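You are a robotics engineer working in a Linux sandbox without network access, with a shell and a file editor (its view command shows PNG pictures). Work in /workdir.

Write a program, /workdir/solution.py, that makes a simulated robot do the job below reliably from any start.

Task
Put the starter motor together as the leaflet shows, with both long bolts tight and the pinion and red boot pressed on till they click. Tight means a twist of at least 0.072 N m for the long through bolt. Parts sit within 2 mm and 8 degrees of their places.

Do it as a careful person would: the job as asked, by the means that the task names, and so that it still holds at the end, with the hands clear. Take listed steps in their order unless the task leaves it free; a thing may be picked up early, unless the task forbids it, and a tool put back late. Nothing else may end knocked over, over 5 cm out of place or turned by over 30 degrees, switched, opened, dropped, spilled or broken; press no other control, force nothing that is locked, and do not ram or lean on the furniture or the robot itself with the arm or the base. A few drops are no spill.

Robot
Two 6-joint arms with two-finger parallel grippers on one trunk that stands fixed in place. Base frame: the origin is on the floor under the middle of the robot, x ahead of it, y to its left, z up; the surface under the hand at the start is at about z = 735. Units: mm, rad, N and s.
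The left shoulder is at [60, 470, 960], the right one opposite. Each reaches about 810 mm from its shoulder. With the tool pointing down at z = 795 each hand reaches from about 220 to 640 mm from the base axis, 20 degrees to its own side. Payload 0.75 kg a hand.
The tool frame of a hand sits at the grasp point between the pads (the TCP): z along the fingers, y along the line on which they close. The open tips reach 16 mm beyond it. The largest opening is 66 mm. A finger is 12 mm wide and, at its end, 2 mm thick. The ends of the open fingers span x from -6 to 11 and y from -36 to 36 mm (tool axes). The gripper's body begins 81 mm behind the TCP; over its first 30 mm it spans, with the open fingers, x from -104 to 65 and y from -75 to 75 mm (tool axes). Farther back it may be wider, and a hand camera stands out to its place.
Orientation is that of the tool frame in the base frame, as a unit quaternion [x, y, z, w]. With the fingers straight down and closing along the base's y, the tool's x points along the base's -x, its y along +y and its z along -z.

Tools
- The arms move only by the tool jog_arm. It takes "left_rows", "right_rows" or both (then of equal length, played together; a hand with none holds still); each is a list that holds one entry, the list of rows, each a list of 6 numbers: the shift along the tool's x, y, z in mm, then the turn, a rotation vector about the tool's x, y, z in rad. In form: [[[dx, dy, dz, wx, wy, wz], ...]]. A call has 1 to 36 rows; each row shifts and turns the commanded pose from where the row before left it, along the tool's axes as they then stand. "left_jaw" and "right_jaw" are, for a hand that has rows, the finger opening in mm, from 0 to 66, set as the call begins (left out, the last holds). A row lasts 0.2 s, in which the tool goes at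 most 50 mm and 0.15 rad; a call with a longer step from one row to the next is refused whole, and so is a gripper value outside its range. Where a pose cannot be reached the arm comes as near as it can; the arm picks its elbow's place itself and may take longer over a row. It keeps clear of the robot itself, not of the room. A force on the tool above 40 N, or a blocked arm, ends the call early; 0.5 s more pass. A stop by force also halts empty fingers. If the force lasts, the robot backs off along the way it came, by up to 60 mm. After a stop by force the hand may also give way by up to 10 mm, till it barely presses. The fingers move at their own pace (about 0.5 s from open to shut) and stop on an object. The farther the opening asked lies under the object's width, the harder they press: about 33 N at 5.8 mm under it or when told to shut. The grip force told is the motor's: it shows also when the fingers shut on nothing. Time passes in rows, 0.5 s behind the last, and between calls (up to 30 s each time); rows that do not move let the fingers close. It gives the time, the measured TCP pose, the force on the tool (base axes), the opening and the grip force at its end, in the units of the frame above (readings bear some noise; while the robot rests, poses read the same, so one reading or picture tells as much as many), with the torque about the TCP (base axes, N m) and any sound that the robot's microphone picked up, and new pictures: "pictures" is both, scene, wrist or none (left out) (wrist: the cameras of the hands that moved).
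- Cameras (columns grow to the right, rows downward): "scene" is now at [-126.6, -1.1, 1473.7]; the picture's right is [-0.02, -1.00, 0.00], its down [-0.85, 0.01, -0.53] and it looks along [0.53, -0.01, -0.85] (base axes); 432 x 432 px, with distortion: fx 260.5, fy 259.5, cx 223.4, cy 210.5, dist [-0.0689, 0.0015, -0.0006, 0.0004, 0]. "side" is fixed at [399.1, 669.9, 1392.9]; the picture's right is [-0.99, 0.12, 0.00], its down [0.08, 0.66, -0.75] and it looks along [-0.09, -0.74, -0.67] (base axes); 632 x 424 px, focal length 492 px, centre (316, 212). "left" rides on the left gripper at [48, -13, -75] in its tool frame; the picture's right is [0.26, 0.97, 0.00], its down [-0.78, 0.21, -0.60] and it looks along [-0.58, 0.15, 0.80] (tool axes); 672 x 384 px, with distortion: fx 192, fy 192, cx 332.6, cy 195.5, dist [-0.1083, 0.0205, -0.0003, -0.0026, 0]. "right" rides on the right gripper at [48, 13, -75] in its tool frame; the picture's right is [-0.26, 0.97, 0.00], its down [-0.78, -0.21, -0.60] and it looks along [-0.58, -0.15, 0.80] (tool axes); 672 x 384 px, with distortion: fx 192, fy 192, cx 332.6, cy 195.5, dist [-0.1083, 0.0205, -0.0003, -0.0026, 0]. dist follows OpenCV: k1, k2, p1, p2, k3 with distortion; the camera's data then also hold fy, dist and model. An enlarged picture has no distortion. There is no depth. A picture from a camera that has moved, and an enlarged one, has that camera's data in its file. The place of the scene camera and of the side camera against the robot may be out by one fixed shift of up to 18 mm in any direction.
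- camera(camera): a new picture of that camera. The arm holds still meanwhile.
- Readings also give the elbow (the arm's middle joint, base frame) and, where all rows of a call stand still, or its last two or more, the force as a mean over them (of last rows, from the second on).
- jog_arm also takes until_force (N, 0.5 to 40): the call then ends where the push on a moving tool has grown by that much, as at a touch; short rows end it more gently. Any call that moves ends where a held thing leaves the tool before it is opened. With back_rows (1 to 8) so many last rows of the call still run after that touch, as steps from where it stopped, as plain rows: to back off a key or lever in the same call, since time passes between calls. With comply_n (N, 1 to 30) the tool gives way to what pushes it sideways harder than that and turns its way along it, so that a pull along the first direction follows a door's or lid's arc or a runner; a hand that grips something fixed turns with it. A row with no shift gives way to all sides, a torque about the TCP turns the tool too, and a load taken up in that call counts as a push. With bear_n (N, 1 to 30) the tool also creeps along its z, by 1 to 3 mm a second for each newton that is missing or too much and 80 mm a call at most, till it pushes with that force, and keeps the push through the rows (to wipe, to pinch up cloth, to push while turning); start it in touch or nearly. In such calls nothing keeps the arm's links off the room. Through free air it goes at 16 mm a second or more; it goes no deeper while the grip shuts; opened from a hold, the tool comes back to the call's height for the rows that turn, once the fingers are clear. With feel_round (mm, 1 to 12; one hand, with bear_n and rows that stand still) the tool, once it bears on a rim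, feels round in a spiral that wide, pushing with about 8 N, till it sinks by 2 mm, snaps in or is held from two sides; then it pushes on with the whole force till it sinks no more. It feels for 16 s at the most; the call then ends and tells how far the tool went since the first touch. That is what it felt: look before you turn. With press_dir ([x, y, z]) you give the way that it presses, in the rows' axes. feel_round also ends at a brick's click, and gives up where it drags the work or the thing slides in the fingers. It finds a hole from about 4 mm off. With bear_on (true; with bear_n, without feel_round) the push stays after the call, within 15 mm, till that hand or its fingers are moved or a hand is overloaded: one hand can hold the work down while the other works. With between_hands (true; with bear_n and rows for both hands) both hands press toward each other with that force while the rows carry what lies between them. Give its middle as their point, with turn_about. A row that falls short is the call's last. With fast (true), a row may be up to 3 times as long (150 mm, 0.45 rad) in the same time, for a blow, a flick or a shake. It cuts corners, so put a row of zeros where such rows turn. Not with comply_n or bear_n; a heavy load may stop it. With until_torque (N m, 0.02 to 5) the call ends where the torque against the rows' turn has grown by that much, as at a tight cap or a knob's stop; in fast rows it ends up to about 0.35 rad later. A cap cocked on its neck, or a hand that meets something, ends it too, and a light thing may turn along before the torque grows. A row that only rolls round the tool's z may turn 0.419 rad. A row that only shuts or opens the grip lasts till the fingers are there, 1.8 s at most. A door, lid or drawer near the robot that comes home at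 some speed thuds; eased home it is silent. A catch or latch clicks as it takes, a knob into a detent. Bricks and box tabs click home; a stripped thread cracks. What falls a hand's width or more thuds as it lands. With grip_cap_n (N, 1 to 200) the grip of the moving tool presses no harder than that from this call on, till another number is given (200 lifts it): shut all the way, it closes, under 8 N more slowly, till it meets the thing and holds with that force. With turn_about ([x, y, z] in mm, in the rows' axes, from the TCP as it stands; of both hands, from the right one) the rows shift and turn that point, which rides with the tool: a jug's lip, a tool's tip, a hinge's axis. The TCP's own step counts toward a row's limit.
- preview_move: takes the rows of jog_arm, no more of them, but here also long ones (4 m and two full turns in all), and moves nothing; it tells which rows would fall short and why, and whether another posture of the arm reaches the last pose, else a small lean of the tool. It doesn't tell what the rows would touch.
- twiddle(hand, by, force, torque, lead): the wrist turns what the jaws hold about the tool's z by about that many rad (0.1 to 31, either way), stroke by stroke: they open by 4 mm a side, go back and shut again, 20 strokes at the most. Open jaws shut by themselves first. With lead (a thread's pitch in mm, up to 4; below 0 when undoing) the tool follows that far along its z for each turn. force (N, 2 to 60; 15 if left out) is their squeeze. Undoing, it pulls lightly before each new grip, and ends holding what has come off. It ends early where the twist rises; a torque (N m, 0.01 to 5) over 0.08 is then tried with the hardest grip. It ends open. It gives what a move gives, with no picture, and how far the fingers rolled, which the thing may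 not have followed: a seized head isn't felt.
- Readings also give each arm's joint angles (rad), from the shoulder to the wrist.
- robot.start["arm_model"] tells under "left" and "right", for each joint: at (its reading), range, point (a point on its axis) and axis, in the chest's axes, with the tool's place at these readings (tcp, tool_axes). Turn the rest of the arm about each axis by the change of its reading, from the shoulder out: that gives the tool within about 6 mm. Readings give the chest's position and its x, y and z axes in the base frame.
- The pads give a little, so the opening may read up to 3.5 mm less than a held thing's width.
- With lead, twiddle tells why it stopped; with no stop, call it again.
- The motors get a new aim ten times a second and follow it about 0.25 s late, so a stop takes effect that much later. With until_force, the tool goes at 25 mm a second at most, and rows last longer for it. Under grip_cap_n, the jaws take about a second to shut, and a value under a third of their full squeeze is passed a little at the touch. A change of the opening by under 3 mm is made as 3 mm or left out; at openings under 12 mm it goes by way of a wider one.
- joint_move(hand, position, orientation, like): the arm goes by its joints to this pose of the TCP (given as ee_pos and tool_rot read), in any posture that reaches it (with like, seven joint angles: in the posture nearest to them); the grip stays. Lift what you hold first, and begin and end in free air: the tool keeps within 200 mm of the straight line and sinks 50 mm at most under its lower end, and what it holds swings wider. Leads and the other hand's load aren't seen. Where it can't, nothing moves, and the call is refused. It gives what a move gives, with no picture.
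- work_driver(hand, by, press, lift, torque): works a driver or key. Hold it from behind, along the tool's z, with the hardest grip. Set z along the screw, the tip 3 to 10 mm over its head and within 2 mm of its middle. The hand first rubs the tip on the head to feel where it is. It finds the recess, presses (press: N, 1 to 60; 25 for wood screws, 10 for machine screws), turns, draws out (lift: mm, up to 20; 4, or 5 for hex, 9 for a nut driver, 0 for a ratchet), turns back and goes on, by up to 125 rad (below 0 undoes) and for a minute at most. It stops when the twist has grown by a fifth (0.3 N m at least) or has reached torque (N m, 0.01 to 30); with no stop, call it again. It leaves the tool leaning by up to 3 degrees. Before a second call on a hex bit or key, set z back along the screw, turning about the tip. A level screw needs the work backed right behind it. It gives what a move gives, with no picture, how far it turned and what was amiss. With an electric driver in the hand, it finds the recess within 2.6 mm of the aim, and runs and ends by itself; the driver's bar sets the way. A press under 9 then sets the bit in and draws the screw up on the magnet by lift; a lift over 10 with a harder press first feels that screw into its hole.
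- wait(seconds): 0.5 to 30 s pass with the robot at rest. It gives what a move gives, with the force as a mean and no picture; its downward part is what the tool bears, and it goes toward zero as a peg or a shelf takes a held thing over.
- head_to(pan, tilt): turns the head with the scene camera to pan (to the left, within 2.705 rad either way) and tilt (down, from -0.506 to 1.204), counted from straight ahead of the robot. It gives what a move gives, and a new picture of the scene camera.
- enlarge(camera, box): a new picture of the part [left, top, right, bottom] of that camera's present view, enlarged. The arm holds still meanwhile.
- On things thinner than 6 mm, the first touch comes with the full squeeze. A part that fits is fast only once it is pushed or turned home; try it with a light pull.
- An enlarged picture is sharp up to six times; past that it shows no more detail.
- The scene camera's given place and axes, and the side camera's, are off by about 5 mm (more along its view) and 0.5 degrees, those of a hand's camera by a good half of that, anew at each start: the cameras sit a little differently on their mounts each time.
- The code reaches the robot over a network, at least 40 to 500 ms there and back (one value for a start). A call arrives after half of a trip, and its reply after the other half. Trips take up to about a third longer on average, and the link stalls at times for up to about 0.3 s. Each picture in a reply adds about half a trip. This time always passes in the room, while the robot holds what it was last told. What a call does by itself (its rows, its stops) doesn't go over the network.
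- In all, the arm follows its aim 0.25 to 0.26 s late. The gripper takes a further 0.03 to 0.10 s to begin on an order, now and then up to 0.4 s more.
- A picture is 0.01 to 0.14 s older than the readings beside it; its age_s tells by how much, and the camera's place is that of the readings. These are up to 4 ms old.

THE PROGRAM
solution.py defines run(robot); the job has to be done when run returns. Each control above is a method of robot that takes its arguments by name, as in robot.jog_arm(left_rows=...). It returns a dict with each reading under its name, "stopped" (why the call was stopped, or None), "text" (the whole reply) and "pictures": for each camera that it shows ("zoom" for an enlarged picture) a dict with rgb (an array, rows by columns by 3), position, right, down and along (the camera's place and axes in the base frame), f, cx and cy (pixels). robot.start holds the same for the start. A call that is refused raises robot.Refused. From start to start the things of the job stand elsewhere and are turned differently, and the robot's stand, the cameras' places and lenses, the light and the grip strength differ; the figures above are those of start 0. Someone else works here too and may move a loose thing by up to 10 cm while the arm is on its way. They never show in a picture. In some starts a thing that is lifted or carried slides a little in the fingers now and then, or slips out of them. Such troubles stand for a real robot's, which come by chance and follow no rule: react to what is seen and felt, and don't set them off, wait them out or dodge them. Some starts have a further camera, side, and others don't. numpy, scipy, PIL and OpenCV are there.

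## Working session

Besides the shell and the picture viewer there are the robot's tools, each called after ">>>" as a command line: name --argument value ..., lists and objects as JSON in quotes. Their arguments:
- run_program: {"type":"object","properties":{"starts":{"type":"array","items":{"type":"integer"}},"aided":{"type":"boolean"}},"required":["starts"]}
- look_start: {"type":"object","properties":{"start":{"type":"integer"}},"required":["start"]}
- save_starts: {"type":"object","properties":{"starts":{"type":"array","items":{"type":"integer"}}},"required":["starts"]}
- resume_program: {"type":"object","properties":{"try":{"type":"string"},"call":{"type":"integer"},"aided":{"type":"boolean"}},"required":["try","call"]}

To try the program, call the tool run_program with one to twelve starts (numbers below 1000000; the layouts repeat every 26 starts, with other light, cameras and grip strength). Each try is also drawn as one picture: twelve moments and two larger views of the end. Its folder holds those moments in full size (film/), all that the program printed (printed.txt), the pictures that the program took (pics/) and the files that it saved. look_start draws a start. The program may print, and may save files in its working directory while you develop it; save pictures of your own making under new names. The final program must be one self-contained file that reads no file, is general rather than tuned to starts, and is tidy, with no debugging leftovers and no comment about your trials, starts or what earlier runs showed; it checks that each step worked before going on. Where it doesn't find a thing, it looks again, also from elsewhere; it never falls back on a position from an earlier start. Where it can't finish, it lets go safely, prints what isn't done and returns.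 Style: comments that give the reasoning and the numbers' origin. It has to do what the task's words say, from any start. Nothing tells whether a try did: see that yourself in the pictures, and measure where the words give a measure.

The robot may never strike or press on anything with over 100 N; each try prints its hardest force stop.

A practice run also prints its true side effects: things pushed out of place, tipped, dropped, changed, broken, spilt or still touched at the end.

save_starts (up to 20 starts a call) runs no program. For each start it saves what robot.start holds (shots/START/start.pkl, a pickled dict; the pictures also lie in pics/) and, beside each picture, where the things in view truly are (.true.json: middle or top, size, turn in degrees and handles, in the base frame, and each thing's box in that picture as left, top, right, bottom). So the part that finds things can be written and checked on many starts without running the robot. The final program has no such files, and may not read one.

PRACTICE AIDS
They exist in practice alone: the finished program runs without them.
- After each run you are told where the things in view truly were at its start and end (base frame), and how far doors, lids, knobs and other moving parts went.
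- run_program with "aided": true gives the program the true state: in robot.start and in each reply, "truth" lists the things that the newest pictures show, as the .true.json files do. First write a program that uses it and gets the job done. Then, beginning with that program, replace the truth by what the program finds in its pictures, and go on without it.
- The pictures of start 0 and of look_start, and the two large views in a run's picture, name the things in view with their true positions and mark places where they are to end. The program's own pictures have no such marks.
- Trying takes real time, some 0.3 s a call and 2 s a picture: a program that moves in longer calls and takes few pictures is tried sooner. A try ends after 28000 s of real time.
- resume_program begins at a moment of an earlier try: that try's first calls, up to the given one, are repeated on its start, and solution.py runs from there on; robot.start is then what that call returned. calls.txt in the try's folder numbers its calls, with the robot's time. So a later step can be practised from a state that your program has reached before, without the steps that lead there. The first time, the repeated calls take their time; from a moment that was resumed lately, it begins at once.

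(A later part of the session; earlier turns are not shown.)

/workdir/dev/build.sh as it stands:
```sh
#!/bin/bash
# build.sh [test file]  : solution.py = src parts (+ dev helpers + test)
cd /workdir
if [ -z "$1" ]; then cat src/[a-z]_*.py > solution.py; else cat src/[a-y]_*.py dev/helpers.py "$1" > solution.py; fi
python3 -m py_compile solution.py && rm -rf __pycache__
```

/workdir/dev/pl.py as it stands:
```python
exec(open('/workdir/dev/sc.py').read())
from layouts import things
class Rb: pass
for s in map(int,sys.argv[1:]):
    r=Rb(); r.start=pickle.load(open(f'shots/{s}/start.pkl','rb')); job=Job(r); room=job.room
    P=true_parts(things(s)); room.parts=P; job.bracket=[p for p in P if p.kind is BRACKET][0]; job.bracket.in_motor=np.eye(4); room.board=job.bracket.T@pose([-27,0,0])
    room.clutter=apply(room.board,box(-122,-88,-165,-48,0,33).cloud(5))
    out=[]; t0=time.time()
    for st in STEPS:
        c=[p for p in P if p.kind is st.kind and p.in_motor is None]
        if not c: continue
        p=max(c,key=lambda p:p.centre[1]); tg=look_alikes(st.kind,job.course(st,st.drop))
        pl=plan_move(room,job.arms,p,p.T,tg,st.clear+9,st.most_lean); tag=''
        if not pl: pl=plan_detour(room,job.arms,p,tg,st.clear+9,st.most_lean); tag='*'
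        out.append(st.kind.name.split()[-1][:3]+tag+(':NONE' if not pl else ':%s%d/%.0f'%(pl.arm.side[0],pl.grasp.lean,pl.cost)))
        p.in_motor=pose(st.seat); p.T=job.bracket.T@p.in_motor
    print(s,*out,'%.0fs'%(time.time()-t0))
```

```bash
cd /workdir && cat src/i_find.py; cat dev/helpers.py dev/t7.py dev/rd.py dev/env.py dev/sc.py
```

```text
# ---------------------------------------------------------------------------
# Finding things: colour proposes places, the models' edges decide
# ---------------------------------------------------------------------------

# The stretch of bench that the arms can work on (x, y), and the pixels per mm of its map.
MAP_NEAR, MAP_FAR, MAP_SIDE, MAP_SCALE = 200.0, 720.0, 500.0, 1.5


def overview(robot, camera, whole):
    """Enlargements of all that a camera shows of the bench, joined into one view that looks
    straight down from the camera's place. whole: the camera's full view, with its true pose."""
    grid = np.stack(np.meshgrid(np.arange(MAP_NEAR + 30, MAP_FAR, 10), np.arange(-450, 451, 10), BOARD_Z), -1)
    grid = grid[whole.shows(grid, 2) & (np.linalg.norm(grid - whole.eye, axis=-1) < 2 * (whole.eye[2] - BOARD_Z))]
    pixels, field = whole.project(grid), np.array([whole.width, whole.height])
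    size = np.ceil(field / np.clip(MAP_SCALE / whole.scale(grid.mean(0)), 1, 6))
    low, high = pixels.min(0), np.maximum(pixels.max(0) - size, pixels.min(0))
    steps = [np.linspace(a, b, math.ceil((b - a) / (0.92 * s)) + 1) for a, b, s in zip(low, high, size)]
    tiles = []
    for corner in itertools.product(*steps):
        corner = np.minimum(corner, field - size).round()
        if ((pixels > corner) & (pixels < corner + size)).all(1).any():
            frame = [int(v) for v in (*corner, *(corner + size))]
            tiles.append(View(robot.enlarge(camera=camera, box=frame)["pictures"]["zoom"], whole.T))
    return join(tiles)


def join(tiles):
    eye = tiles[0].eye
    size = round(2 * MAP_SIDE * MAP_SCALE), round((MAP_FAR - MAP_NEAR) * MAP_SCALE)
    view = View({"rgb": np.zeros((size[1], size[0], 3), np.uint8), "f": MAP_SCALE * (eye[2] - BOARD_Z),
                 "cx": (MAP_SIDE - eye[1]) * MAP_SCALE, "cy": (MAP_FAR - eye[0]) * MAP_SCALE}, pose(eye, np.c_[-Y, -X, -Z]))
    total, weights = np.zeros(view.rgb.shape, np.float32), np.zeros(view.rgb.shape[:2], np.float32)
    for tile in tiles:
        H = tile.matrix @ tile.T[:3, :3].T @ view.T[:3, :3] @ np.linalg.inv(view.matrix)
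        # Each tile fades toward its border, so that its own exposure leaves no edge.
        fade = np.outer(*(np.minimum(np.arange(n), np.arange(n)[::-1]) for n in tile.rgb.shape[:2])).astype(np.float32)
        rgb, fade = (cv2.warpPerspective(image, H, size, flags=cv2.INTER_LINEAR | cv2.WARP_INVERSE_MAP)
                     for image in (tile.rgb, fade))
        total, weights = total + rgb * fade[..., None], weights + fade
    view.rgb, view.covered = (total / (weights[..., None] + 1e-6)).astype(np.uint8), weights > 0
    return view


class Survey:
    """A joined view, read in colour."""

    def __init__(self, view):
        self.view = view
        log = np.log(cv2.GaussianBlur(view.rgb.astype(np.float32), (0, 0), 0.8) + 8)
        self.tints = np.dstack([log[..., 0] - log[..., 1], log[..., 1] - log[..., 2], log.mean(2)])
        # The board is the one large thing of a warm, pale colour; it sets the white balance.
        warm = (np.abs(self.tints[..., 0] - 0.17) < 0.15) & (np.abs(self.tints[..., 1] - 0.28) < 0.17) & view.covered
        self.tints -= np.median(self.tints[largest_patch(warm, 12)], axis=0)
        self.wood = largest_patch(self.likeness([WOOD]) > 0.3, 12)
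        white = self.likeness([PAPER]) > 0.2
        self.paper = white & largest_patch(grown(white, 3), 10) & ~grown(self.wood, 3)
        self.strange = (self.likeness([WOOD, BENCH]) < 0.02) & view.covered & ~self.paper
        self.taken = ~view.covered

    def likeness(self, paints):
        return np.max([np.exp(-0.5 * (((self.tints - np.float32(p[:3])) / np.float32([p[3], p[3], p[4]])) ** 2).sum(2))
                       for p in paints], axis=0)

    def places(self, mask, z):
        """Where the lines of sight through these pixels reach the height z."""
        return self.view.at_height(np.argwhere(mask)[:, ::-1], z)

    def take(self, body, margin):
        self.taken |= grown(self.view.mask(body), margin * MAP_SCALE)

    def board(self, known=None):
        """The board's pose, from its outline and its fixtures."""
        T = known
        if T is None:
            corners = cv2.boxPoints(cv2.minAreaRect(self.places(self.wood, BOARD_Z)[:, :2].astype(np.float32)))
            # The robot's base may hide the near side: go by the far one.
            left, right = sorted(sorted(corners, key=lambda c: c[0])[2:], key=lambda c: -c[1])
            T = pose([*(left + right) / 2, BOARD_Z]) @ spin(math.atan2(*((right - left) * [1, -1]))) @ pose(-145 * X)
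        solids = [BOARD] + FIXTURES
        T, _ = slide_to_edges(solids, T, self.view, 15)
        return fit_edges(solids, T, [self.view], [20, 20, 15, 0.004, 0.004, 0.05], [([PLATFORM], np.eye(4))], 12)

    def leaflet(self):
        """The pose of the leaflet's foot: the straight line at which white begins most sharply."""
        points = self.places(self.paper, BENCH_Z)[::3]
        best = 0.25 * 420 * 4 * MAP_SCALE ** 2 / 3, None  # at least a quarter of its width has to show
        for yaw in np.arange(-40, 40, 0.5) * DEG if len(points) else ():
            depth, across, _ = (points @ rot(Z * yaw)).T
            step = np.convolve(np.bincount(depth.clip(0).astype(int)), [1] * 4 + [-1] * 4)[3:]
            if step.max() > best[0]:
                foot = across[np.abs(depth - step.argmax()) < 12]
                best = step.max(), spin(yaw) @ pose([step.argmax(), np.percentile(foot, [2, 98]).mean(), BENCH_Z])
        return best[1]

    def peaks(self, kind, room):
        """The pixels round which there is the most of this kind's first colour, on nothing too bulky to be it."""
        bulky = opened(self.strange & ~self.taken, (1.2 * kind.radius + 4) * MAP_SCALE)
        likeness = self.likeness(kind.paints[:1]) * ~self.taken * ~grown(bulky, 3)
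        likeness = cv2.resize(likeness, None, fx=1 / 3, fy=1 / 3, interpolation=cv2.INTER_AREA)
        sigma = 0.75 * kind.radius * MAP_SCALE / 3
        blobs = cv2.GaussianBlur(likeness, (0, 0), sigma) - cv2.GaussianBlur(likeness, (0, 0), 2 * sigma)
        found = np.argwhere((blobs == cv2.dilate(blobs, np.ones((7, 7)))) & (blobs > 0.01))
        pixels = found[np.argsort(-blobs[tuple(found.T)]), ::-1] * 3 + 1
        # The leaflet shows the same parts.
        points = self.view.at_height(pixels, BOARD_Z + 0.6 * kind.height)
        return pixels[np.min([wall.distance(points) for wall in room.walls], axis=0) > 0][:8]

    def candidates(self, kind, room):
        """Poses at which this kind may lie, with their scores, the best first."""
        view, fixtures, spread = self.view, [(FIXTURES, room.board)], [8, 8, 0.5, 0.1, 0.1, 0.2]
        likeness, found = self.likeness(kind.paints) * ~self.taken, []

        def rate(T, share, favour):
            inside = view.mask((kind.solids, T), fixtures)
            if (inside & ~self.taken).sum() > 0.3 * inside.sum():
                rim = grown(inside, 6) & ~grown(inside, 3)
                plain = 1 - 0.7 * (self.strange & ~self.taken)[rim].mean()
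                found.append((favour * (share - CHANCE) * plain * math.sqrt(likeness[inside].mean()), share, T))

        # One view can't tell a thing on its rest from one lying flat behind it: the rest goes first.
        for foot in RESTS.get(kind, ()):
            guesses = [room.board @ pose(foot) @ R for R in standing_poses(kind)]
            rate(*match(kind.solids, guesses, view, 4, spread, fixtures, 1, 4)[:2], 1.3)
        for pixel in self.peaks(kind, room):
            fit = match(kind.solids, room.lies(kind, view, pixel), view, 4 + 0.3 * kind.size, spread, fixtures, 3, 5.5)
            rate(room.lay(kind, pose(axes=fit.T[:3, :3]), view, view.project(apply(fit.T, kind.middle))), fit.share, 1)
        return sorted(found, key=lambda f: -f[0])

    def clutter(self):
        """Points that stand for whatever else lies about. One view gives no height, so each
        thing is taken to be as high as it is wide, anywhere along the line of sight."""
        strange = self.strange & ~self.taken
        depth = cv2.distanceTransform(strange.astype(np.uint8), cv2.DIST_L2, 3) / MAP_SCALE
        height = 1.7 * cv2.dilate(np.minimum(depth, 25), np.ones((31, 31))) * grown(depth > 4, 4 * MAP_SCALE)
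        sparse = np.zeros_like(strange)
        sparse[::8, ::8] = True
        return np.vstack([self.places(sparse & (height > h), BOARD_Z + h) for h in range(0, 45, 6)])


def recognise(kind, T, view, room, others, doubt):
    """How a part lies, from a close view of it: each way that it can rest is tried on a
    reduced picture, and the best few on the sharp one."""
    middle = apply(T, kind.middle)
    coarse = view.reduced(min(1, 20 / (kind.radius * view.scale(middle))))
    if room.on_rest(kind, T):
        guesses, spread = [T @ R for R in standing_poses(kind)], [8, 8, 2, 0.02, 0.02, 0.3]
    else:
        guesses, spread = [T] + room.lies(kind, view, view.project(middle)), [8, 8, 6, 0.1, 0.1, 0.3]
    slid = sorted((slide_to_edges(kind.solids, G, coarse, doubt, others) for G in guesses), key=lambda s: -s[1])
    fits = sorted((fit_edges(kind.solids, G, [coarse], spread, others, 4) for G, _ in slid[:10]), key=lambda f: -f.evidence)
    best = max((fit_edges(kind.solids, fit.T, [view], spread, others, 5.5) for fit in fits[:5]), key=lambda f: f.evidence)
    # One view tells a tilt poorly: a part that fits about as well lying level does lie level.
    level = fit_edges(kind.solids, levelled(kind, best.T), [view], [3, 3, 3, 0.006, 0.006, 0.1], others, 4)
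    return level if level.evidence > 0.9 * best.evidence else best


def levelled(kind, T):
    """T, turned about the part's middle so that its axis is upright or level, whichever is nearer."""
    axes = T[:3, :3]
    if abs(axes[2, 2]) > 0.7 or kind.fold == 2:
        highest = axes[:, np.abs(axes[2]).argmax()]
        turn = align(highest, Z * np.sign(highest[2]))
    else:
        turn = align(axes[:, 2], unit(axes[:, 2] * [1, 1, 0]))
    return pose(apply(T, kind.middle), turn @ axes) @ pose(-kind.middle)


def grown(mask, pixels):
    return cv2.distanceTransform((~mask).astype(np.uint8), cv2.DIST_L2, 5) <= pixels


def opened(mask, pixels):
    """The mask without all that is thinner than twice this."""
    return grown(~grown(~mask, pixels), pixels)


def largest_patch(mask, pixels):
    count, labels, stats, _ = cv2.connectedComponentsWithStats(opened(mask, pixels).astype(np.uint8))
    return labels == 1 + stats[1:, cv2.CC_STAT_AREA].argmax() if count > 1 else np.zeros_like(mask)


# ---- dev helpers
import pickle, time, traceback
np.set_printoptions(precision=2,suppress=True,linewidth=170)
LOG=[]
def slim(r): return {k:v for k,v in r.items() if k not in('pictures','text','truth')}
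def pack(pic): return {**pic,'rgb':cv2.imencode('.png',pic['rgb'])[1]}
def save(robot,name='log.pkl',**kw):
    pickle.dump(dict(start=dict(robot.start),log=LOG,**kw),open(name,'wb'))
KINDS={'bracket':BRACKET,'bearing':BEARING,'holder':HOLDER,'brush':BRUSH,'armature':ARMATURE,'ring':RING,'housing':HOUSING,'shim':SHIM,'cover':COVER,'bolt':BOLT,'pinion':PINION,'boot':BOOT}
def truth_parts(truth):
    out=[]
    for t in truth:
        k=KINDS.get(t['name'].split()[-1])
        if k:
            p=Part(k); p.T=pose(t['centre'])@spin((t['yaw']+90)*DEG)@pose(-k.middle); p.truth=t
            if k is BRACKET: p.T=pose([*t['centre'][:2],745])@spin((t['yaw']+90)*DEG)
            out.append(p)
    return out
ROBOT=[None]; EVENTS=[]
class Recorder:
    def __init__(s,robot): s._r=robot; s.start=robot.start; s.Refused=robot.Refused; s.n=0; s.clock=0; ROBOT[0]=s
    def __getattr__(s,name):
        f=getattr(s._r,name)
        def call(**k):
            r=f(**k); s.n+=1; s.clock=r.get('clock',s.clock)
            if name not in('enlarge','camera','head_to'):
                kk={a:b for a,b in k.items() if 'rows' not in a}
                LOG.append(dict(tag='call',name=name,n=s.n,args=kk,text=r['text'] if name!='jog_arm' or r['stopped'] or 'bear_n' in k or 'sound' in r['text'].lower() or 'heard' in r['text'].lower() else None,reply=slim(r)))
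            else:
                s.pic=list(r['pictures'].values())[0]
                if k.get('camera')=='scene': LOG.append(dict(tag='tile',n=s.n,pic=pack(s.pic)))
            return r
        return call
def note(what,kind=None,view=None,fit=None,**kw):
    r=ROBOT[0]; e=dict(tag='note',what=what,kind=kind and kind.name,n=r.n,t=r.clock,**kw)
    if 'solids' in e: e['solids']=[(p.kind.name,p.in_motor) for p in JOB[0].fitted]
    if view is not None:
        if not hasattr(view,'packed'): view.packed=dict(rgb=cv2.imencode('.jpg',view.rgb,[cv2.IMWRITE_JPEG_QUALITY,97,cv2.IMWRITE_JPEG_SAMPLING_FACTOR,cv2.IMWRITE_JPEG_SAMPLING_FACTOR_444])[1],f=view.f[0],fy=view.f[1],cx=view.centre[0],cy=view.centre[1],dist=view.dist)
        e.update(pic=view.packed,cam=view.T,tool=view.tool,w=getattr(view,'width_',None),hand=np.array([h.corners for h in view.hand[0]][0]))
        j=JOB[0]; e['world']=[(p.kind.name,p.T) for p in j.room.parts if p.T is not None]; e['board']=j.room.board
        e['held']=j.hold and (j.hold.part.kind.name,j.hold.T)
    if fit is not None: e.update(T=fit.T,share=fit.share,length=fit.length)
    LOG.append(e)
JOB=[None]
def run(robot):
    robot=Recorder(robot); job=JOB[0]=Job(robot)
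    try:
        job.get_ready()
        for step in STEPS[:NSTEPS]:
            job.assemble(step); save(robot)
    except Exception as e: print(traceback.format_exc()[-500:])
    save(robot); print('cpu %.0f'%time.process_time())
NSTEPS=9
"""rd.py RUN START [kinds|all] [pics]: print the notes of a try"""
exec(open('/workdir/dev/sc.py').read())
NAMES={k.name:k for k in KINDS.values()}
def view_of(e): return View(unpack(e['pic']),e['cam'])
def fmt(v):
    if isinstance(v,np.ndarray):
        if len(v)==6: return '[%s|%s]'%(' '.join('%.1f'%x for x in v[:3]),' '.join('%.1f'%x for x in v[3:]/DEG))
        return '[%s]'%' '.join('%.1f'%x for x in v)
    return '%.2f'%v if isinstance(v,float) else str(v)
SKIP={'tag','what','kind','n','t','pic','cam','tool','w','hand','world','board','held','T','solids','length'}
def line(e): return '%d %.0fs %s %s '%(e['n'],e['t'],e['what'],(e['kind'] or '').split()[-1][:5] if e['kind'] else '')+' '.join('%s'%fmt(v) if k in('change','off','miss','share','h') else '%s=%s'%(k,fmt(v)) for k,v in e.items() if k not in SKIP)
def picture(e,k=1,crop=None):
    v=view_of(e); hand=(fingers(2*(abs(e['hand'][0,1])-1.65+1.77)),e['tool'])
    if 'T' not in e: im=draw(v,[],k)
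    else:
        solids=[Placed(s,T) for n,T in e['solids'] for s in NAMES[n].solids] if 'solids' in e else NAMES[e['kind']].solids
        im=draw(v,[(solids,e['T'])],k,others=[hand],crop=crop)
    return label(im,'%d %s %.2f'%(e['n'],e['what'],e.get('share',0)))
if __name__=='__main__':
    d=loads(int(sys.argv[1]))[int(sys.argv[2])] if 0 else pickle.load(open(glob.glob('/workdir/runs/%03d_start%s/log.pkl'%(int(sys.argv[1]),sys.argv[2]))[0],'rb'))
    a,b=(map(int,sys.argv[3].split('-')) if len(sys.argv)>3 else (0,1e9)); whats=sys.argv[4].split(',') if len(sys.argv)>4 else []
    ims=[]; low=[]
    for e in d['log']:
        if not a<=e['n']<=b: continue
        if e['tag']=='note' and e['what']=='lower': low.append('%.1f(%.1f,%.1f)'%(e['h'],*e['off'])); continue
        if e['tag']=='call' and e['text'] or e['tag']=='note':
            if low: print('   lower',*low); low=[]
        if e['tag']=='call' and e['text'] and e['name']!='joint_move': print(e['n'],e['name'],e['args'],[l for l in e['text'].split('\n') if not l.startswith(('left_','right_','clock','chest','head'))])
        if e['tag']=='note':
            print(line(e))
            if 'pic' in e and (e['what'] in whats or 'all' in whats): ims.append(picture(e))
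    if low: print('   lower',*low)
    if ims: sheet(ims[-12:],2 if len(ims)<5 else 3,scale=1 if len(ims)<5 else .72)
"""exec all src parts into this namespace"""
import glob, pickle, sys, os, time
for _f in sorted(glob.glob('/workdir/src/[a-y]_*.py')):
    exec(compile(open(_f).read(), _f, 'exec'))
np.set_printoptions(precision=2,suppress=True,linewidth=170)
def load(run,name='log.pkl'):
    return pickle.load(open(glob.glob(f'/workdir/runs/{run:03d}_*/{name}')[0],'rb'))
def draw(view,bodies,k=2,others=(),pitch=None,crop=None,cols=((0,255,0),(255,0,255),(0,255,255),(255,128,0))):
    im=cv2.resize(view.rgb[...,::-1],None,fx=k,fy=k,interpolation=cv2.INTER_CUBIC)
    allp=[]
    for i,(solids,T) in enumerate(bodies):
        p,t=visible_edges(solids,T,view,pitch or 4/view.scale(T[:3,3]),[b for j,b in enumerate(bodies) if j!=i]+list(others))
        px=(view.project(apply(T,p))+0.5)*k-0.5; allp.append(px)
        for u,v in px: cv2.circle(im,(int(u*16),int(v*16)),10,cols[i%len(cols)],-1,cv2.LINE_AA,4)
    if crop is not None and len(allp[0]):
        c=(allp[0].min(0)+allp[0].max(0))/2
        return cv2.getRectSubPix(im,crop,(float(int(c[0])),float(int(c[1]))))
    return im
def sheet(ims,cols,out='/tmp/a.png',scale=1):
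    h=max(i.shape[0] for i in ims); w=max(i.shape[1] for i in ims); rows=(len(ims)+cols-1)//cols
    M=np.zeros((rows*h,cols*w,3),np.uint8)
    for k,i in enumerate(ims): M[k//cols*h:k//cols*h+i.shape[0],k%cols*w:k%cols*w+i.shape[1]]=i
    if scale!=1: M=cv2.resize(M,None,fx=scale,fy=scale,interpolation=cv2.INTER_AREA)
    cv2.imwrite(out,M)
def label(im,s):
    cv2.putText(im,str(s),(2,13),0,0.45,(0,0,0),3); cv2.putText(im,str(s),(2,13),0,0.45,(0,255,255),1); return im
def loads(run,name='log.pkl'):
    return {int(f.split('start')[1].split('/')[0]):pickle.load(open(f,'rb')) for f in sorted(glob.glob(f'/workdir/runs/{run:03d}_*/{name}'))}
PAL=[(255,0,0),(0,160,0),(0,0,255),(200,0,200),(0,160,200),(90,90,90),(200,160,0),(0,0,0)]
def plot(series,xr,yr,w=330,h=240,title=''):
    im=np.full((h,w,3),255,np.uint8); f=lambda x,y:(int((x-xr[0])/(xr[1]-xr[0])*w),int(h-(y-yr[0])/(yr[1]-yr[0])*h))
    def ticks(r):
        s=10**np.floor(np.log10((r[1]-r[0])/3)); s*=[1,2,5][int(np.searchsorted([2,5],(r[1]-r[0])/3/s,'right'))]; return np.arange(np.ceil(r[0]/s),r[1]/s)*s
    for x in ticks(xr): cv2.line(im,f(x,yr[0]),f(x,yr[1]),(215,)*3); cv2.putText(im,'%g'%x,(f(x,0)[0],h-3),0,.33,(0,0,0))
    for y in ticks(yr): cv2.line(im,f(xr[0],y),f(xr[1],y),(215,)*3); cv2.putText(im,'%g'%y,(1,f(0,y)[1]),0,.33,(0,0,0))
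    for k,s in enumerate(series):
        for x,y in s: cv2.circle(im,f(x,y),2,PAL[k%8],-1)
    cv2.putText(im,title,(30,12),0,.4,(0,0,0)); cv2.rectangle(im,(0,0),(w-1,h-1),(0,0,0)); return im
exec(open('/workdir/dev/env.py').read()); sys.path.append('/workdir/dev')
def unpack(p): return {**p,'rgb':cv2.imdecode(p['rgb'],1)}
def tiles(d): return [View(unpack(l['pic'])) for l in d['log'] if l['tag']=='tile']
def full(d): return [View(unpack(l['pic'])) for l in d['log'] if l['tag']=='scene'][0]
def ortho(views,z,x0=200,x1=720,y0=-480,y1=480,s=1.5):
    xs=np.arange(x1,x0,-1/s); ys=np.arange(y1,y0,-1/s)
    P=np.stack([*np.meshgrid(xs,ys,indexing='ij'),np.full((len(xs),len(ys)),z)],-1)
    out=np.zeros(P.shape,np.uint8)
    for v in views:
        px=v.project(P).astype(np.float32); m=v.shows(P,1)
        out[m]=cv2.remap(v.rgb,px[...,0],px[...,1],cv2.INTER_LINEAR)[m]
    return out
exec(open('/workdir/dev/helpers.py').read())
def mosaic(views,s=1.5):
    eye=views[0].eye; x1,y1=720,500
    f=s*(eye[2]-745)
    rgb=ortho(views,745,x0=200,x1=x1,y0=-y1,y1=y1,s=s)
    return View(dict(rgb=rgb,f=f,cx=(y1-eye[1])*s,cy=(x1-eye[0])*s),pose(eye,np.c_[-Y,-X,-Z]))
def true_parts(truth):
    out=truth_parts(truth)
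    for p in out:
        t=p.truth
        if t.get('tilt'):
            p.T=pose(t['centre'])@spin((t['yaw'])*DEG)@pose(axes=rot(Y*t['tilt']*DEG))@pose(-p.kind.middle)
    return out
def silhouette(view,body):
    px=view.project(apply(body[1],surface(body[0],6))); lo=np.maximum(px.min(0)-2,0).astype(int); hi=np.minimum(px.max(0)+3,[view.width,view.height]).astype(int)
    g=np.stack(np.meshgrid(np.arange(lo[0],hi[0]),np.arange(lo[1],hi[1])),-1).reshape(-1,2)
    return g[np.isfinite(depth_along([body],view.eye,view.rays(g)))]
```

```bash
cd /workdir && dev/build.sh dev/t7.py && python3 dev/pl.py 0 2 4 && ls runs | tail -5
```

```text
0 bea:r18/7 hol:l24/6 bru:l24/7 bru:r12/2 arm:l24/2 rin:l24/6 hou:l24/5 shi:r12/1 cov:r12/1 bol:r18/2 bol:r12/0 pin:l30/9 boo*:NONE 6s
2 bea:l12/2 hol:l12/3 bru:l18/4 bru:r30/6 arm:l12/1 rin:l12/3 hou:l18/1 shi:l24/2 cov:r24/5 bol:r30/4 bol:r18/1 pin:r24/3 boo*:NONE 3s
4 bea:r18/4 hol:l24/6 bru:l18/7 bru:r6/1 arm:l24/3 rin:l24/6 hou:l24/4 shi:r12/1 cov:r12/1 bol:r18/1 bol:r6/0 pin:r30/10 boo:r42/22 1s
019_start2
019_start4
019_start5
019_start6
019_start8
```

View /workdir/start0/pics/000_side.png

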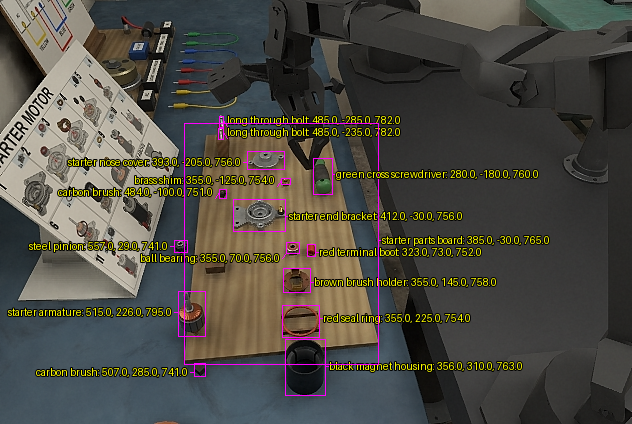

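>>> run_program --starts '[0,2,4]'

```text
start 0: the program ran to its end; ended at 233 s after 127 calls; force stops 0; side effects: st bearing is still touched; picture: runs/020_start0/film.png
truly, at the start (base frame, mm): starter end bracket middle [412.0, -30.0, 756.0], turned -90.0 degrees; ball bearing middle [355.0, 70.0, 756.0], turned -90.0 degrees; brown brush holder middle [355.0, 145.0, 758.0], turned -90.0 degrees; carbon brush middle [484.0, -100.0, 751.0], turned 160.0 degrees; carbon brush middle [507.0, 285.0, 741.0], turned 46.0 degrees; starter armature middle [515.0, 226.0, 795.0], turned 148.0 degrees; red seal ring middle [355.0, 225.0, 754.0], turned -90.0 degrees; black magnet housing middle [356.0, 310.0, 763.0], turned -54.0 degrees; brass shim middle [355.0, -125.0, 754.0], turned -90.0 degrees; starter nose cover middle [393.0, -205.0, 756.0], turned 12.0 degrees; long through bolt middle [485.0, -235.0, 782.0], turned -90.0 degrees; long through bolt middle [485.0, -285.0, 782.0], turned -90.0 degrees; steel pinion middle [557.0, 29.0, 741.0], turned 46.0 degrees; red terminal boot middle [323.0, 73.0, 752.0], turned -171.0 degrees; starter parts board middle [385.0, -30.0, 765.0], turned -90.0 degrees; green cross screwdriver middle [280.0, -180.0, 760.0], turned -90.0 degrees
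truly, at the end (base frame, mm): starter end bracket middle [409.0, -36.0, 756.0], turned -89.0 degrees; ball bearing middle [407.0, -35.0, 764.0], turned -127.0 degrees; brown brush holder middle [355.0, 145.0, 758.0], turned -90.0 degrees; carbon brush middle [484.0, -100.0, 751.0], turned 160.0 degrees; carbon brush middle [507.0, 285.0, 741.0], turned 46.0 degrees; starter armature middle [515.0, 226.0, 795.0], turned 148.0 degrees; red seal ring middle [355.0, 225.0, 754.0], turned -90.0 degrees; black magnet housing middle [356.0, 310.0, 763.0], turned -54.0 degrees; brass shim middle [355.0, -125.0, 754.0], turned -90.0 degrees; starter nose cover middle [393.0, -205.0, 756.0], turned 12.0 degrees; long through bolt middle [485.0, -235.0, 782.0], turned -90.0 degrees; long through bolt middle [485.0, -285.0, 782.0], turned -90.0 degrees; steel pinion middle [557.0, 29.0, 741.0], turned 46.0 degrees; red terminal boot middle [322.0, 74.0, 753.0], turned 171.0 degrees; starter parts board middle [385.0, -30.0, 765.0], turned -90.0 degrees; green cross screwdriver middle [280.0, -180.0, 760.0], turned -90.0 degrees
Traceback (most recent call last):
  File "solution.py", line 1872, in run
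    job.assemble(step); save(robot)
    ~~~~~~~~~~~~^^^^^^
  File "solution.py", line 1809, in assemble
    self.insert(step, plan)
    ~~~~~~~~~~~^^^^^^^^^^^^
  File "solution.py", line 1767, in insert
    raise Trouble(f"the {step.kind.name} does not go in")
<run_path>.Trouble: the bearing does not go in

cpu 32

start 2: the program ran to its end; ended at 317 s after 202 calls; force stops 0; side effects: st brush1 is still touched; picture: runs/020_start2/film.png
truly, at the start (base frame, mm): starter end bracket middle [412.0, 20.0, 756.0], turned -90.0 degrees; ball bearing middle [355.0, 120.0, 756.0], turned -90.0 degrees; brown brush holder middle [355.0, 195.0, 758.0], turned -90.0 degrees; carbon brush middle [554.0, -65.0, 741.0], turned 45.0 degrees; carbon brush middle [314.0, 347.0, 741.0], turned -153.0 degrees; starter armature middle [477.0, 304.0, 795.0], turned 65.0 degrees; red seal ring middle [355.0, 275.0, 754.0], turned -90.0 degrees; black magnet housing middle [437.0, 206.0, 773.0], turned 78.0 degrees; brass shim middle [355.0, -75.0, 754.0], turned -90.0 degrees; starter nose cover middle [365.0, -150.0, 756.0], turned -90.0 degrees; long through bolt middle [485.0, -185.0, 782.0], turned -90.0 degrees; long through bolt middle [485.0, -235.0, 782.0], turned -90.0 degrees; steel pinion middle [458.0, -67.0, 751.0], turned -17.0 degrees; red terminal boot middle [442.0, -120.0, 752.0], turned -167.0 degrees; green cross screwdriver middle [280.0, -130.0, 760.0], turned -90.0 degrees; starter parts board middle [385.0, 20.0, 765.0], turned -90.0 degrees
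truly, at the end (base frame, mm): starter end bracket middle [412.0, 23.0, 756.0], turned -88.0 degrees; ball bearing middle [410.0, 23.0, 756.0], turned -100.0 degrees; brown brush holder middle [410.0, 23.0, 763.0], turned -88.0 degrees; carbon brush middle [554.0, -65.0, 741.0], turned 45.0 degrees; carbon brush middle [411.0, 11.0, 774.0], turned 92.0 degrees; starter armature middle [477.0, 304.0, 795.0], turned 65.0 degrees; red seal ring middle [355.0, 275.0, 754.0], turned -90.0 degrees; black magnet housing middle [437.0, 206.0, 773.0], turned 78.0 degrees; brass shim middle [355.0, -75.0, 754.0], turned -90.0 degrees; starter nose cover middle [365.0, -150.0, 756.0], turned -90.0 degrees; long through bolt middle [485.0, -185.0, 782.0], turned -90.0 degrees; long through bolt middle [485.0, -235.0, 782.0], turned -90.0 degrees; steel pinion middle [458.0, -67.0, 751.0], turned -17.0 degrees; red terminal boot middle [442.0, -120.0, 752.0], turned -167.0 degrees; starter parts board middle [385.0, 20.0, 765.0], turned -90.0 degrees; green cross screwdriver middle [280.0, -130.0, 760.0], turned -90.0 degrees
Traceback (most recent call last):
  File "solution.py", line 1872, in run
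    job.assemble(step); save(robot)
    ~~~~~~~~~~~~^^^^^^
  File "solution.py", line 1809, in assemble
    self.insert(step, plan)
    ~~~~~~~~~~~^^^^^^^^^^^^
  File "solution.py", line 1767, in insert
    raise Trouble(f"the {step.kind.name} does not go in")
<run_path>.Trouble: the brush does not go in

cpu 39

start 4: the program ran to its end; ended at 384 s after 231 calls; force stops 0; side effects: st brush1 is still touched; picture: runs/020_start4/film.png
truly, at the start (base frame, mm): starter end bracket middle [406.0, -43.0, 756.0], turned -91.0 degrees; ball bearing middle [351.0, 58.0, 756.0], turned -91.0 degrees; brown brush holder middle [353.0, 133.0, 758.0], turned -91.0 degrees; carbon brush middle [448.0, -167.0, 751.0], turned 155.0 degrees; carbon brush middle [468.0, 117.0, 751.0], turned -44.0 degrees; starter armature middle [538.0, 180.0, 785.0], turned 175.0 degrees; red seal ring middle [354.0, 213.0, 754.0], turned -91.0 degrees; black magnet housing middle [434.0, 218.0, 773.0], turned 35.0 degrees; brass shim middle [347.0, -137.0, 754.0], turned -91.0 degrees; starter nose cover middle [356.0, -212.0, 756.0], turned -91.0 degrees; long through bolt middle [475.0, -249.0, 782.0], turned -91.0 degrees; long through bolt middle [474.0, -299.0, 782.0], turned -91.0 degrees; steel pinion middle [548.0, -15.0, 741.0], turned -95.0 degrees; red terminal boot middle [487.0, -50.0, 752.0], turned -61.0 degrees; yellow patch lead middle [514.0, -515.0, 737.0]; green cross screwdriver middle [271.0, -190.0, 760.0], turned -91.0 degrees
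truly, at the end (base frame, mm): starter end bracket middle [409.0, -41.0, 756.0], turned -92.0 degrees; ball bearing middle [407.0, -41.0, 756.0], turned -125.0 degrees; brown brush holder middle [407.0, -40.0, 763.0], turned -92.0 degrees; carbon brush middle [448.0, -167.0, 751.0], turned 155.0 degrees; carbon brush middle [408.0, -27.0, 778.0], turned -91.0 degrees; starter armature middle [538.0, 180.0, 785.0], turned 175.0 degrees; red seal ring middle [354.0, 213.0, 754.0], turned -91.0 degrees; black magnet housing middle [434.0, 218.0, 773.0], turned 35.0 degrees; brass shim middle [348.0, -137.0, 754.0], turned -91.0 degrees; starter nose cover middle [356.0, -212.0, 756.0], turned -91.0 degrees; long through bolt middle [475.0, -249.0, 782.0], turned -91.0 degrees; long through bolt middle [474.0, -299.0, 782.0], turned -91.0 degrees; steel pinion middle [548.0, -15.0, 741.0], turned -95.0 degrees; red terminal boot middle [486.0, -50.0, 753.0], turned -157.0 degrees; starter parts board middle [379.0, -43.0, 765.0], turned -91.0 degrees; green cross screwdriver middle [271.0, -191.0, 760.0], turned -91.0 degrees
Traceback (most recent call last):
  File "solution.py", line 1872, in run
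    job.assemble(step); save(robot)
    ~~~~~~~~~~~~^^^^^^
  File "solution.py", line 1809, in assemble
    self.insert(step, plan)
    ~~~~~~~~~~~^^^^^^^^^^^^
  File "solution.py", line 1767, in insert
    raise Trouble(f"the {step.kind.name} does not go in")
<run_path>.Trouble: the brush does not go in

cpu 42
```

```bash
cd /workdir && for s in 0 2 4; do echo == $s; python3 dev/rd.py 20 $s; done
```

```text
== 0
59 132s locate beari 0.65
59 132s plan beari cost=6.48 arm=right lean=18
62 143s pregrasp beari 0.64
69 155s grasp beari [-0.0 -0.7 0.4]
71 158s shut beari width=21.10
73 160s hold beari [-1.7 -0.2 -0.3|0.3 -0.4 -0.2] 0.61
75 164s hold beari [0.0 0.0 -0.1|-0.1 -0.0 0.1] 0.55
76 164s motor brack [-0.0 -0.2 0.4|-0.2 0.1 -0.0] 0.65
79 169s hold beari [0.2 0.0 -0.3|0.0 0.3 -0.0] 0.61
80 169s motor brack [-0.1 0.2 -0.2|0.1 -0.0 0.0] 0.62
80 169s settled beari [-0.2 0.2 0.4|-0.1 -0.0 -44.6]
   lower 4.7(-0.5,0.1) 4.3(1.4,1.9)
84 174s hold beari [-0.0 0.0 -0.1|0.1 -1.3 -0.0] 0.65
85 174s motor brack [-1.0 -1.8 -0.1|-0.0 0.0 0.4] 0.62
89 182s settled beari [1.4 1.7 2.1|0.3 -0.1 -45.0]
   lower 4.3(-0.6,0.4) 4.0(1.5,2.2)
93 187s hold beari [-0.2 -0.1 0.3|0.0 -0.8 -0.0] 0.60
94 187s motor brack [-1.1 -0.9 0.3|-0.0 -0.0 0.1] 0.61
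96 191s settled beari [0.1 0.1 -1.2|0.1 -0.1 -44.6]
   lower 3.4(1.0,0.9) 3.6(1.2,1.8)
100 196s hold beari [-0.1 -0.0 0.0|0.1 -1.2 -0.1] 0.62
101 196s motor brack [-0.3 -0.6 -0.2|0.0 -0.0 0.2] 0.61
101 196s settled beari [0.1 -0.5 -1.1|0.5 -0.7 -44.7]
   lower 3.6(1.0,2.7) 3.6(1.0,2.2)
105 202s hold beari [-0.0 0.0 -0.1|-0.1 -0.7 0.1] 0.62
106 202s motor brack [-0.6 -1.1 0.2|0.0 -0.0 0.2] 0.61
109 208s settled beari [0.0 0.1 -0.5|0.1 -0.1 -44.5]
   lower 3.6(1.3,1.5) 3.5(0.3,1.4)
113 213s hold beari [-0.0 -0.0 0.0|-0.0 0.1 0.0] 0.62
114 213s motor brack [-0.5 -0.5 0.0|-0.0 -0.0 0.1] 0.62
118 220s settled beari [-0.2 -1.3 -1.3|-0.2 -0.1 -44.5]
   lower 4.0(0.5,-0.3) 3.5(0.7,1.1)
122 225s hold beari [-0.2 -0.0 0.1|0.1 -2.5 -0.0] 0.61
123 225s motor brack [0.4 0.2 -0.0|0.0 -0.0 -0.1] 0.62
124 228s settled beari [0.0 0.5 0.3|-0.0 -0.1 -44.4]
   lower 3.3(-0.6,-0.1) 3.2(0.9,1.3)
== 2
59 120s locate beari 0.69
59 120s plan beari cost=1.96 arm=left lean=12
61 124s pregrasp beari 0.67
69 136s grasp beari [0.7 -0.3 0.5]
71 138s shut beari width=21.00
73 140s hold beari [-1.0 0.3 -0.0|-0.2 0.1 0.1] 0.64
75 143s hold beari [-0.1 0.0 0.1|-0.2 -0.2 0.1] 0.60
76 143s motor brack [-0.3 0.0 0.3|0.1 0.2 -0.1] 0.59
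79 147s hold beari [0.0 -0.0 -0.0|0.1 0.1 -0.0] 0.64
80 147s motor brack [0.1 -0.5 -0.1|-0.1 -0.0 0.0] 0.60
83 152s settled beari [0.1 -0.2 0.9|-0.0 -0.0 -14.8]
   lower 4.3(-0.0,0.2) 1.9(1.3,-1.4) 1.9(1.3,-1.4)
91 163s motor brack [0.6 -0.4 -0.0|-0.0 0.0 0.1] 0.60
92 163s inspect beari [0.1 -0.2 -0.2|0.2 0.2 -15.2] 0.68
94 168s locate holde 0.52
94 168s plan holde cost=2.55 arm=left lean=12
96 173s pregrasp holde 0.52
100 179s grasp holde [0.4 0.1 -0.6]
102 182s shut holde width=14.70
104 184s hold holde [-1.4 0.4 -0.1|0.2 -0.2 -0.8] 0.47
106 188s hold holde [0.1 -0.0 -0.2|-0.1 0.3 -0.0] 0.48
107 188s motor brack [-0.3 0.2 0.1|-0.1 -0.1 -0.0] 0.60
110 192s hold holde [0.0 -0.0 -0.0|-0.0 0.1 -0.0] 0.47
111 192s motor brack [-0.1 0.1 -0.1|-0.0 -0.0 0.0] 0.60
115 198s settled holde [0.2 -0.1 0.5|-0.1 -0.6 -179.9]
   lower 6.3(1.2,-0.6) 1.5(-0.1,-0.4) 0.2(0.9,-1.5)
123 210s motor brack [-0.5 3.2 -0.2|0.1 -0.0 1.4] 0.58
124 210s inspect holde [0.5 -0.4 -0.5|0.2 -0.7 -179.8] 0.49
126 216s locate brush 0.54
126 216s plan brush cost=4.76 arm=left lean=24
128 220s pregrasp brush 0.64
131 225s grasp brush [0.2 -0.8 -0.0]
133 228s shut brush width=8.80
135 230s hold brush [-1.0 0.4 -0.8|-1.4 -1.6 -0.2] 0.62
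137 237s hold brush [0.0 -0.2 -0.5|0.6 -0.8 0.3] 0.56
138 237s motor brack [0.9 0.2 0.6|-0.1 -0.2 -0.1] 0.48
138 237s refit holde [-0.2 1.1 -0.1|0.1 -0.1 -0.7] 0.45
141 241s hold brush [-0.4 0.7 0.3|-2.7 -1.1 -1.1] 0.54
142 241s motor brack [-0.1 0.3 -0.2|0.1 0.3 0.1] 0.52
142 241s refit holde [0.0 -0.0 0.0|-0.0 0.1 0.2] 0.45
146 248s settled brush [-0.3 1.2 -0.2|0.2 0.1 0.0]
   lower 8.5(0.8,-0.3) 7.6(0.9,-2.0) 7.0(1.0,-1.7)
151 254s hold brush [0.1 0.1 -0.5|-0.6 -0.4 -0.5] 0.57
152 254s motor brack [-0.1 0.2 0.4|-0.3 0.3 -0.0] 0.53
152 254s refit holde [0.0 0.1 -0.1|0.0 0.0 0.2] 0.48
155 259s settled brush [-0.2 -0.1 -0.5|-0.0 0.0 0.0]
   lower 8.7(1.1,-0.8) 7.8(1.3,-1.8) 7.6(1.4,-1.8)
160 265s hold brush [-0.1 -0.0 0.0|0.2 -0.2 0.1] 0.57
161 265s motor brack [0.1 0.1 -0.2|0.4 -0.4 0.0] 0.51
161 265s refit holde [-0.0 -0.3 0.1|0.0 0.0 0.3] 0.45
165 271s settled brush [0.9 -0.2 1.8|-0.0 -0.0 0.2]
   lower 7.9(0.2,-0.5) 7.8(0.8,-1.3)
169 276s hold brush [-0.3 0.0 0.8|0.3 0.4 0.3] 0.60
170 276s motor brack [0.0 -0.2 -0.2|-0.1 0.2 0.2] 0.52
170 276s refit holde [0.1 -0.1 0.1|0.0 -0.0 0.6] 0.45
174 282s settled brush [-0.5 0.6 -0.8|0.0 0.1 0.1]
   lower 7.2(0.8,-0.3) 7.2(1.6,-1.5)
178 287s hold brush [0.4 -0.1 -1.3|-0.1 -0.8 -0.2] 0.52
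179 287s motor brack [0.0 0.2 0.1|-0.1 -0.1 -0.2] 0.53
179 287s refit holde [0.0 0.0 -0.0|0.0 -0.1 0.0] 0.48
183 293s settled brush [-0.4 0.2 -0.1|0.0 0.0 0.0]
   lower 8.4(1.0,-1.1) 8.2(1.5,-2.0)
187 298s hold brush [-0.0 0.1 0.9|0.2 1.7 -0.2] 0.52
188 298s motor brack [0.3 -0.4 -0.0|0.3 -0.0 0.1] 0.49
188 298s refit holde [-0.0 -0.2 0.0|-0.0 0.1 -0.1] 0.49
190 301s settled brush [-0.1 0.2 0.2|-0.0 0.0 0.0]
   lower 7.8(0.6,-0.3) 7.8(1.2,-1.8)
194 306s hold brush [-0.5 0.1 0.2|0.1 -1.6 -0.0] 0.60
195 306s motor brack [-0.0 -0.2 0.1|-0.3 -0.0 0.1] 0.43
195 306s refit holde [-0.8 -0.0 -0.3|-0.0 0.2 -0.7] 0.50
199 312s settled brush [0.5 -1.3 0.7|-0.3 -0.2 -0.1]
   lower 7.0(0.5,-0.3) 7.2(1.1,-2.0)
== 4
59 130s locate beari 0.66
59 130s plan beari cost=4.00 arm=right lean=18
62 141s pregrasp beari 0.65
70 154s grasp beari [-0.6 -0.1 -0.2]
72 157s shut beari width=21.00
74 159s hold beari [0.7 -0.3 -0.5|-0.0 -0.2 0.0] 0.62
76 162s hold beari [0.0 0.0 -0.1|-0.0 -0.0 0.0] 0.59
77 162s motor brack [-0.1 0.1 0.2|-0.2 0.2 -0.0] 0.62
80 167s hold beari [0.1 0.0 -0.2|-0.0 0.1 0.0] 0.61
81 167s motor brack [-0.2 0.3 -0.0|0.0 -0.0 -0.0] 0.61
85 174s settled beari [0.1 -0.4 -0.0|-0.2 -0.1 -29.9]
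   lower 3.6(0.5,0.5) 3.5(1.8,2.0)
89 179s hold beari [-0.1 -0.0 0.1|-0.0 -1.3 0.0] 0.61
90 179s motor brack [0.7 0.6 0.1|-0.0 -0.0 -0.1] 0.61
94 186s settled beari [0.8 0.5 0.5|0.1 -0.1 -29.6]
   lower 3.3(0.3,-0.2) 3.4(1.6,1.4)
98 191s hold beari [-0.1 0.1 0.1|0.0 -1.8 -0.0] 0.60
99 191s motor brack [0.4 -0.2 0.1|0.0 0.0 -0.1] 0.60
100 194s settled beari [-0.3 -0.2 0.2|-0.3 0.1 -29.4]
   lower 2.8(0.8,0.5) 3.0(1.7,2.0)
104 198s hold beari [-0.3 -0.0 -0.0|0.1 -5.8 -0.1] 0.62
105 198s motor brack [0.3 0.7 -0.2|-0.0 0.0 -0.1] 0.60
108 204s settled beari [-0.3 -0.3 -1.2|-0.0 -0.1 -29.6]
   lower 3.3(1.0,0.3) 2.8(1.4,1.7)
115 215s motor brack [1.2 1.3 0.1|-0.0 -0.1 -0.3] 0.63
116 215s inspect beari [0.3 0.2 -0.1|-0.4 0.6 -29.1] 0.70
119 225s locate holde 0.53
119 225s plan holde cost=6.71 arm=left lean=24
121 231s pregrasp holde 0.48
124 236s grasp holde [0.1 -0.5 0.1]
126 239s shut holde width=14.80
128 242s hold holde [0.1 -0.2 -1.0|0.9 0.1 0.8] 0.49
130 246s hold holde [-0.0 -0.0 0.1|0.0 -0.0 -0.0] 0.50
131 246s motor brack [0.7 -0.2 0.1|0.5 -0.1 -0.1] 0.60
134 250s hold holde [0.0 -0.0 -0.0|0.0 0.0 -0.0] 0.49
135 250s motor brack [0.0 0.1 -0.1|-0.0 -0.0 0.0] 0.61
138 256s settled holde [-0.2 -0.3 -0.0|-0.1 0.0 -0.1]
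   lower 6.9(0.8,-0.7) 6.7(1.5,-2.6)
142 261s hold holde [-0.1 -0.0 -0.1|0.4 -0.1 -0.3] 0.50
143 261s motor brack [0.1 -0.1 0.1|0.0 0.0 0.0] 0.62
147 268s settled holde [-0.1 0.2 0.1|0.0 0.0 0.1]
   lower 6.4(0.8,-1.6) 5.8(1.3,-2.4)
151 273s hold holde [-0.4 -0.1 -0.7|0.6 -2.2 -0.2] 0.50
152 273s motor brack [-0.1 0.1 -0.0|-0.0 -0.0 -0.0] 0.61
155 279s settled holde [0.1 0.2 0.2|0.1 -0.0 -0.0]
   lower 6.3(1.1,-1.5) 0.7(0.5,-0.7) 0.3(0.5,-1.3)
163 290s motor brack [0.7 -0.1 0.1|0.0 -0.0 0.1] 0.58
164 290s inspect holde [-0.2 -1.8 -0.8|-0.5 -0.5 0.0] 0.48
166 295s locate brush 0.62
166 295s plan brush cost=7.61 arm=left lean=18
168 298s pregrasp brush 0.64
170 302s grasp brush [0.0 -0.3 0.3]
172 305s shut brush width=11.20
174 307s hold brush [0.2 -0.2 -0.1|0.4 -0.2 0.2] 0.61
176 312s hold brush [-0.0 0.0 0.0|-0.1 0.3 0.1] 0.55
177 312s motor brack [0.0 -0.1 -0.0|0.1 -0.0 0.0] 0.55
177 312s refit holde [-0.0 0.2 0.1|0.1 -0.0 -0.3] 0.48
180 316s hold brush [-0.1 0.1 0.2|-0.3 -0.1 -0.3] 0.58
181 316s motor brack [-0.0 -0.0 0.0|-0.1 0.0 -0.0] 0.59
181 316s refit holde [-0.0 -0.0 0.2|0.1 -0.1 -0.1] 0.50
185 324s settled brush [0.2 0.1 -1.5|0.0 -0.0 -0.1]
   lower 8.1(1.4,-1.0) 8.0(1.9,-2.0)
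189 328s hold brush [0.1 0.0 -0.2|-0.3 0.1 0.0] 0.59
190 328s motor brack [0.2 0.0 0.3|-0.0 0.1 -0.1] 0.51
190 328s refit holde [0.4 -0.2 0.0|0.0 -0.1 0.2] 0.51
193 334s settled brush [0.4 -0.1 0.3|-0.0 -0.2 0.1]
   lower 8.0(0.3,-1.2) 8.1(1.2,-1.7)
197 339s hold brush [-0.1 0.1 0.2|-0.1 -0.0 0.0] 0.59
198 339s motor brack [-0.1 0.0 -0.4|0.3 -0.1 0.1] 0.49
198 339s refit holde [-0.5 0.4 -0.0|-0.1 -0.1 -0.0] 0.49
202 346s settled brush [0.4 -0.3 0.9|0.1 -0.0 -0.1]
   lower 8.3(0.2,0.8) 8.0(2.4,-1.9)
206 351s hold brush [0.1 0.0 -0.2|-0.5 0.1 -0.1] 0.59
207 351s motor brack [-0.1 0.0 0.2|-0.2 0.1 -0.1] 0.55
207 351s refit holde [0.2 -0.1 0.1|0.1 -0.0 0.0] 0.47
208 354s settled brush [-0.2 0.2 -1.3|0.2 0.0 -0.1]
   lower 8.5(1.3,-1.5) 8.3(1.6,-2.3)
212 358s hold brush [-0.1 0.0 0.1|0.3 -0.1 0.3] 0.59
213 358s motor brack [0.1 0.0 -0.0|0.2 -0.1 0.1] 0.53
213 358s refit holde [-0.2 0.6 0.0|-0.1 0.1 0.3] 0.50
214 361s settled brush [0.2 -0.2 0.8|-0.2 -0.1 -0.1]
   lower 8.6(1.0,-1.2) 8.3(1.4,-1.8)
218 366s hold brush [0.0 0.0 -0.0|-0.5 0.1 -0.3] 0.58
219 366s motor brack [0.1 -0.1 0.0|-0.1 0.1 -0.1] 0.59
219 366s refit holde [-0.1 -0.0 0.0|0.0 -0.0 0.3] 0.51
223 374s settled brush [-0.4 0.2 -0.6|0.1 0.1 0.0]
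   lower 8.2(0.8,-1.5) 8.2(1.3,-2.0)
227 378s hold brush [0.0 0.0 -0.2|0.2 -0.0 0.8] 0.58
228 378s motor brack [0.1 -0.1 0.1|0.0 0.1 -0.1] 0.57
228 378s refit holde [0.1 0.1 0.0|-0.0 0.0 -0.4] 0.51
228 378s settled brush [0.1 0.4 -0.1|0.1 0.1 -0.5]
   lower 8.6(0.2,-1.0) 8.3(1.2,-1.6)
```

```bash
cd /workdir && rm -f /tmp/a.png && python3 dev/rd.py 20 4 163-190 inspect,hold,refit,motor > /dev/null; ls runs/020_start4 runs/020_start4/film; cat runs/020_start4/calls.txt | sed -n 180,192p | cut -c1-250
```

```text
runs/020_start4:
calls.txt
film
film.png
log.pkl
pics
printed.txt
solution.py

runs/020_start4/film:
00_0s.png
01_39s.png
02_65s.png
03_86s.png
04_110s.png
05_141s.png
06_177s.png
07_209s.png
08_246s.png
09_288s.png
10_339s.png
11_384s.png
180 316.3 s enlarge
181 316.7 s enlarge
182 318.8 s jog_arm
183 320.4 s jog_arm
184 322.1 s jog_arm
185 323.6 s jog_arm
186 325.2 s jog_arm
187 326.8 s jog_arm
188 328.3 s jog_arm
189 328.5 s enlarge
190 329.0 s enlarge
191 331.1 s jog_arm
192 332.6 s jog_arm
```

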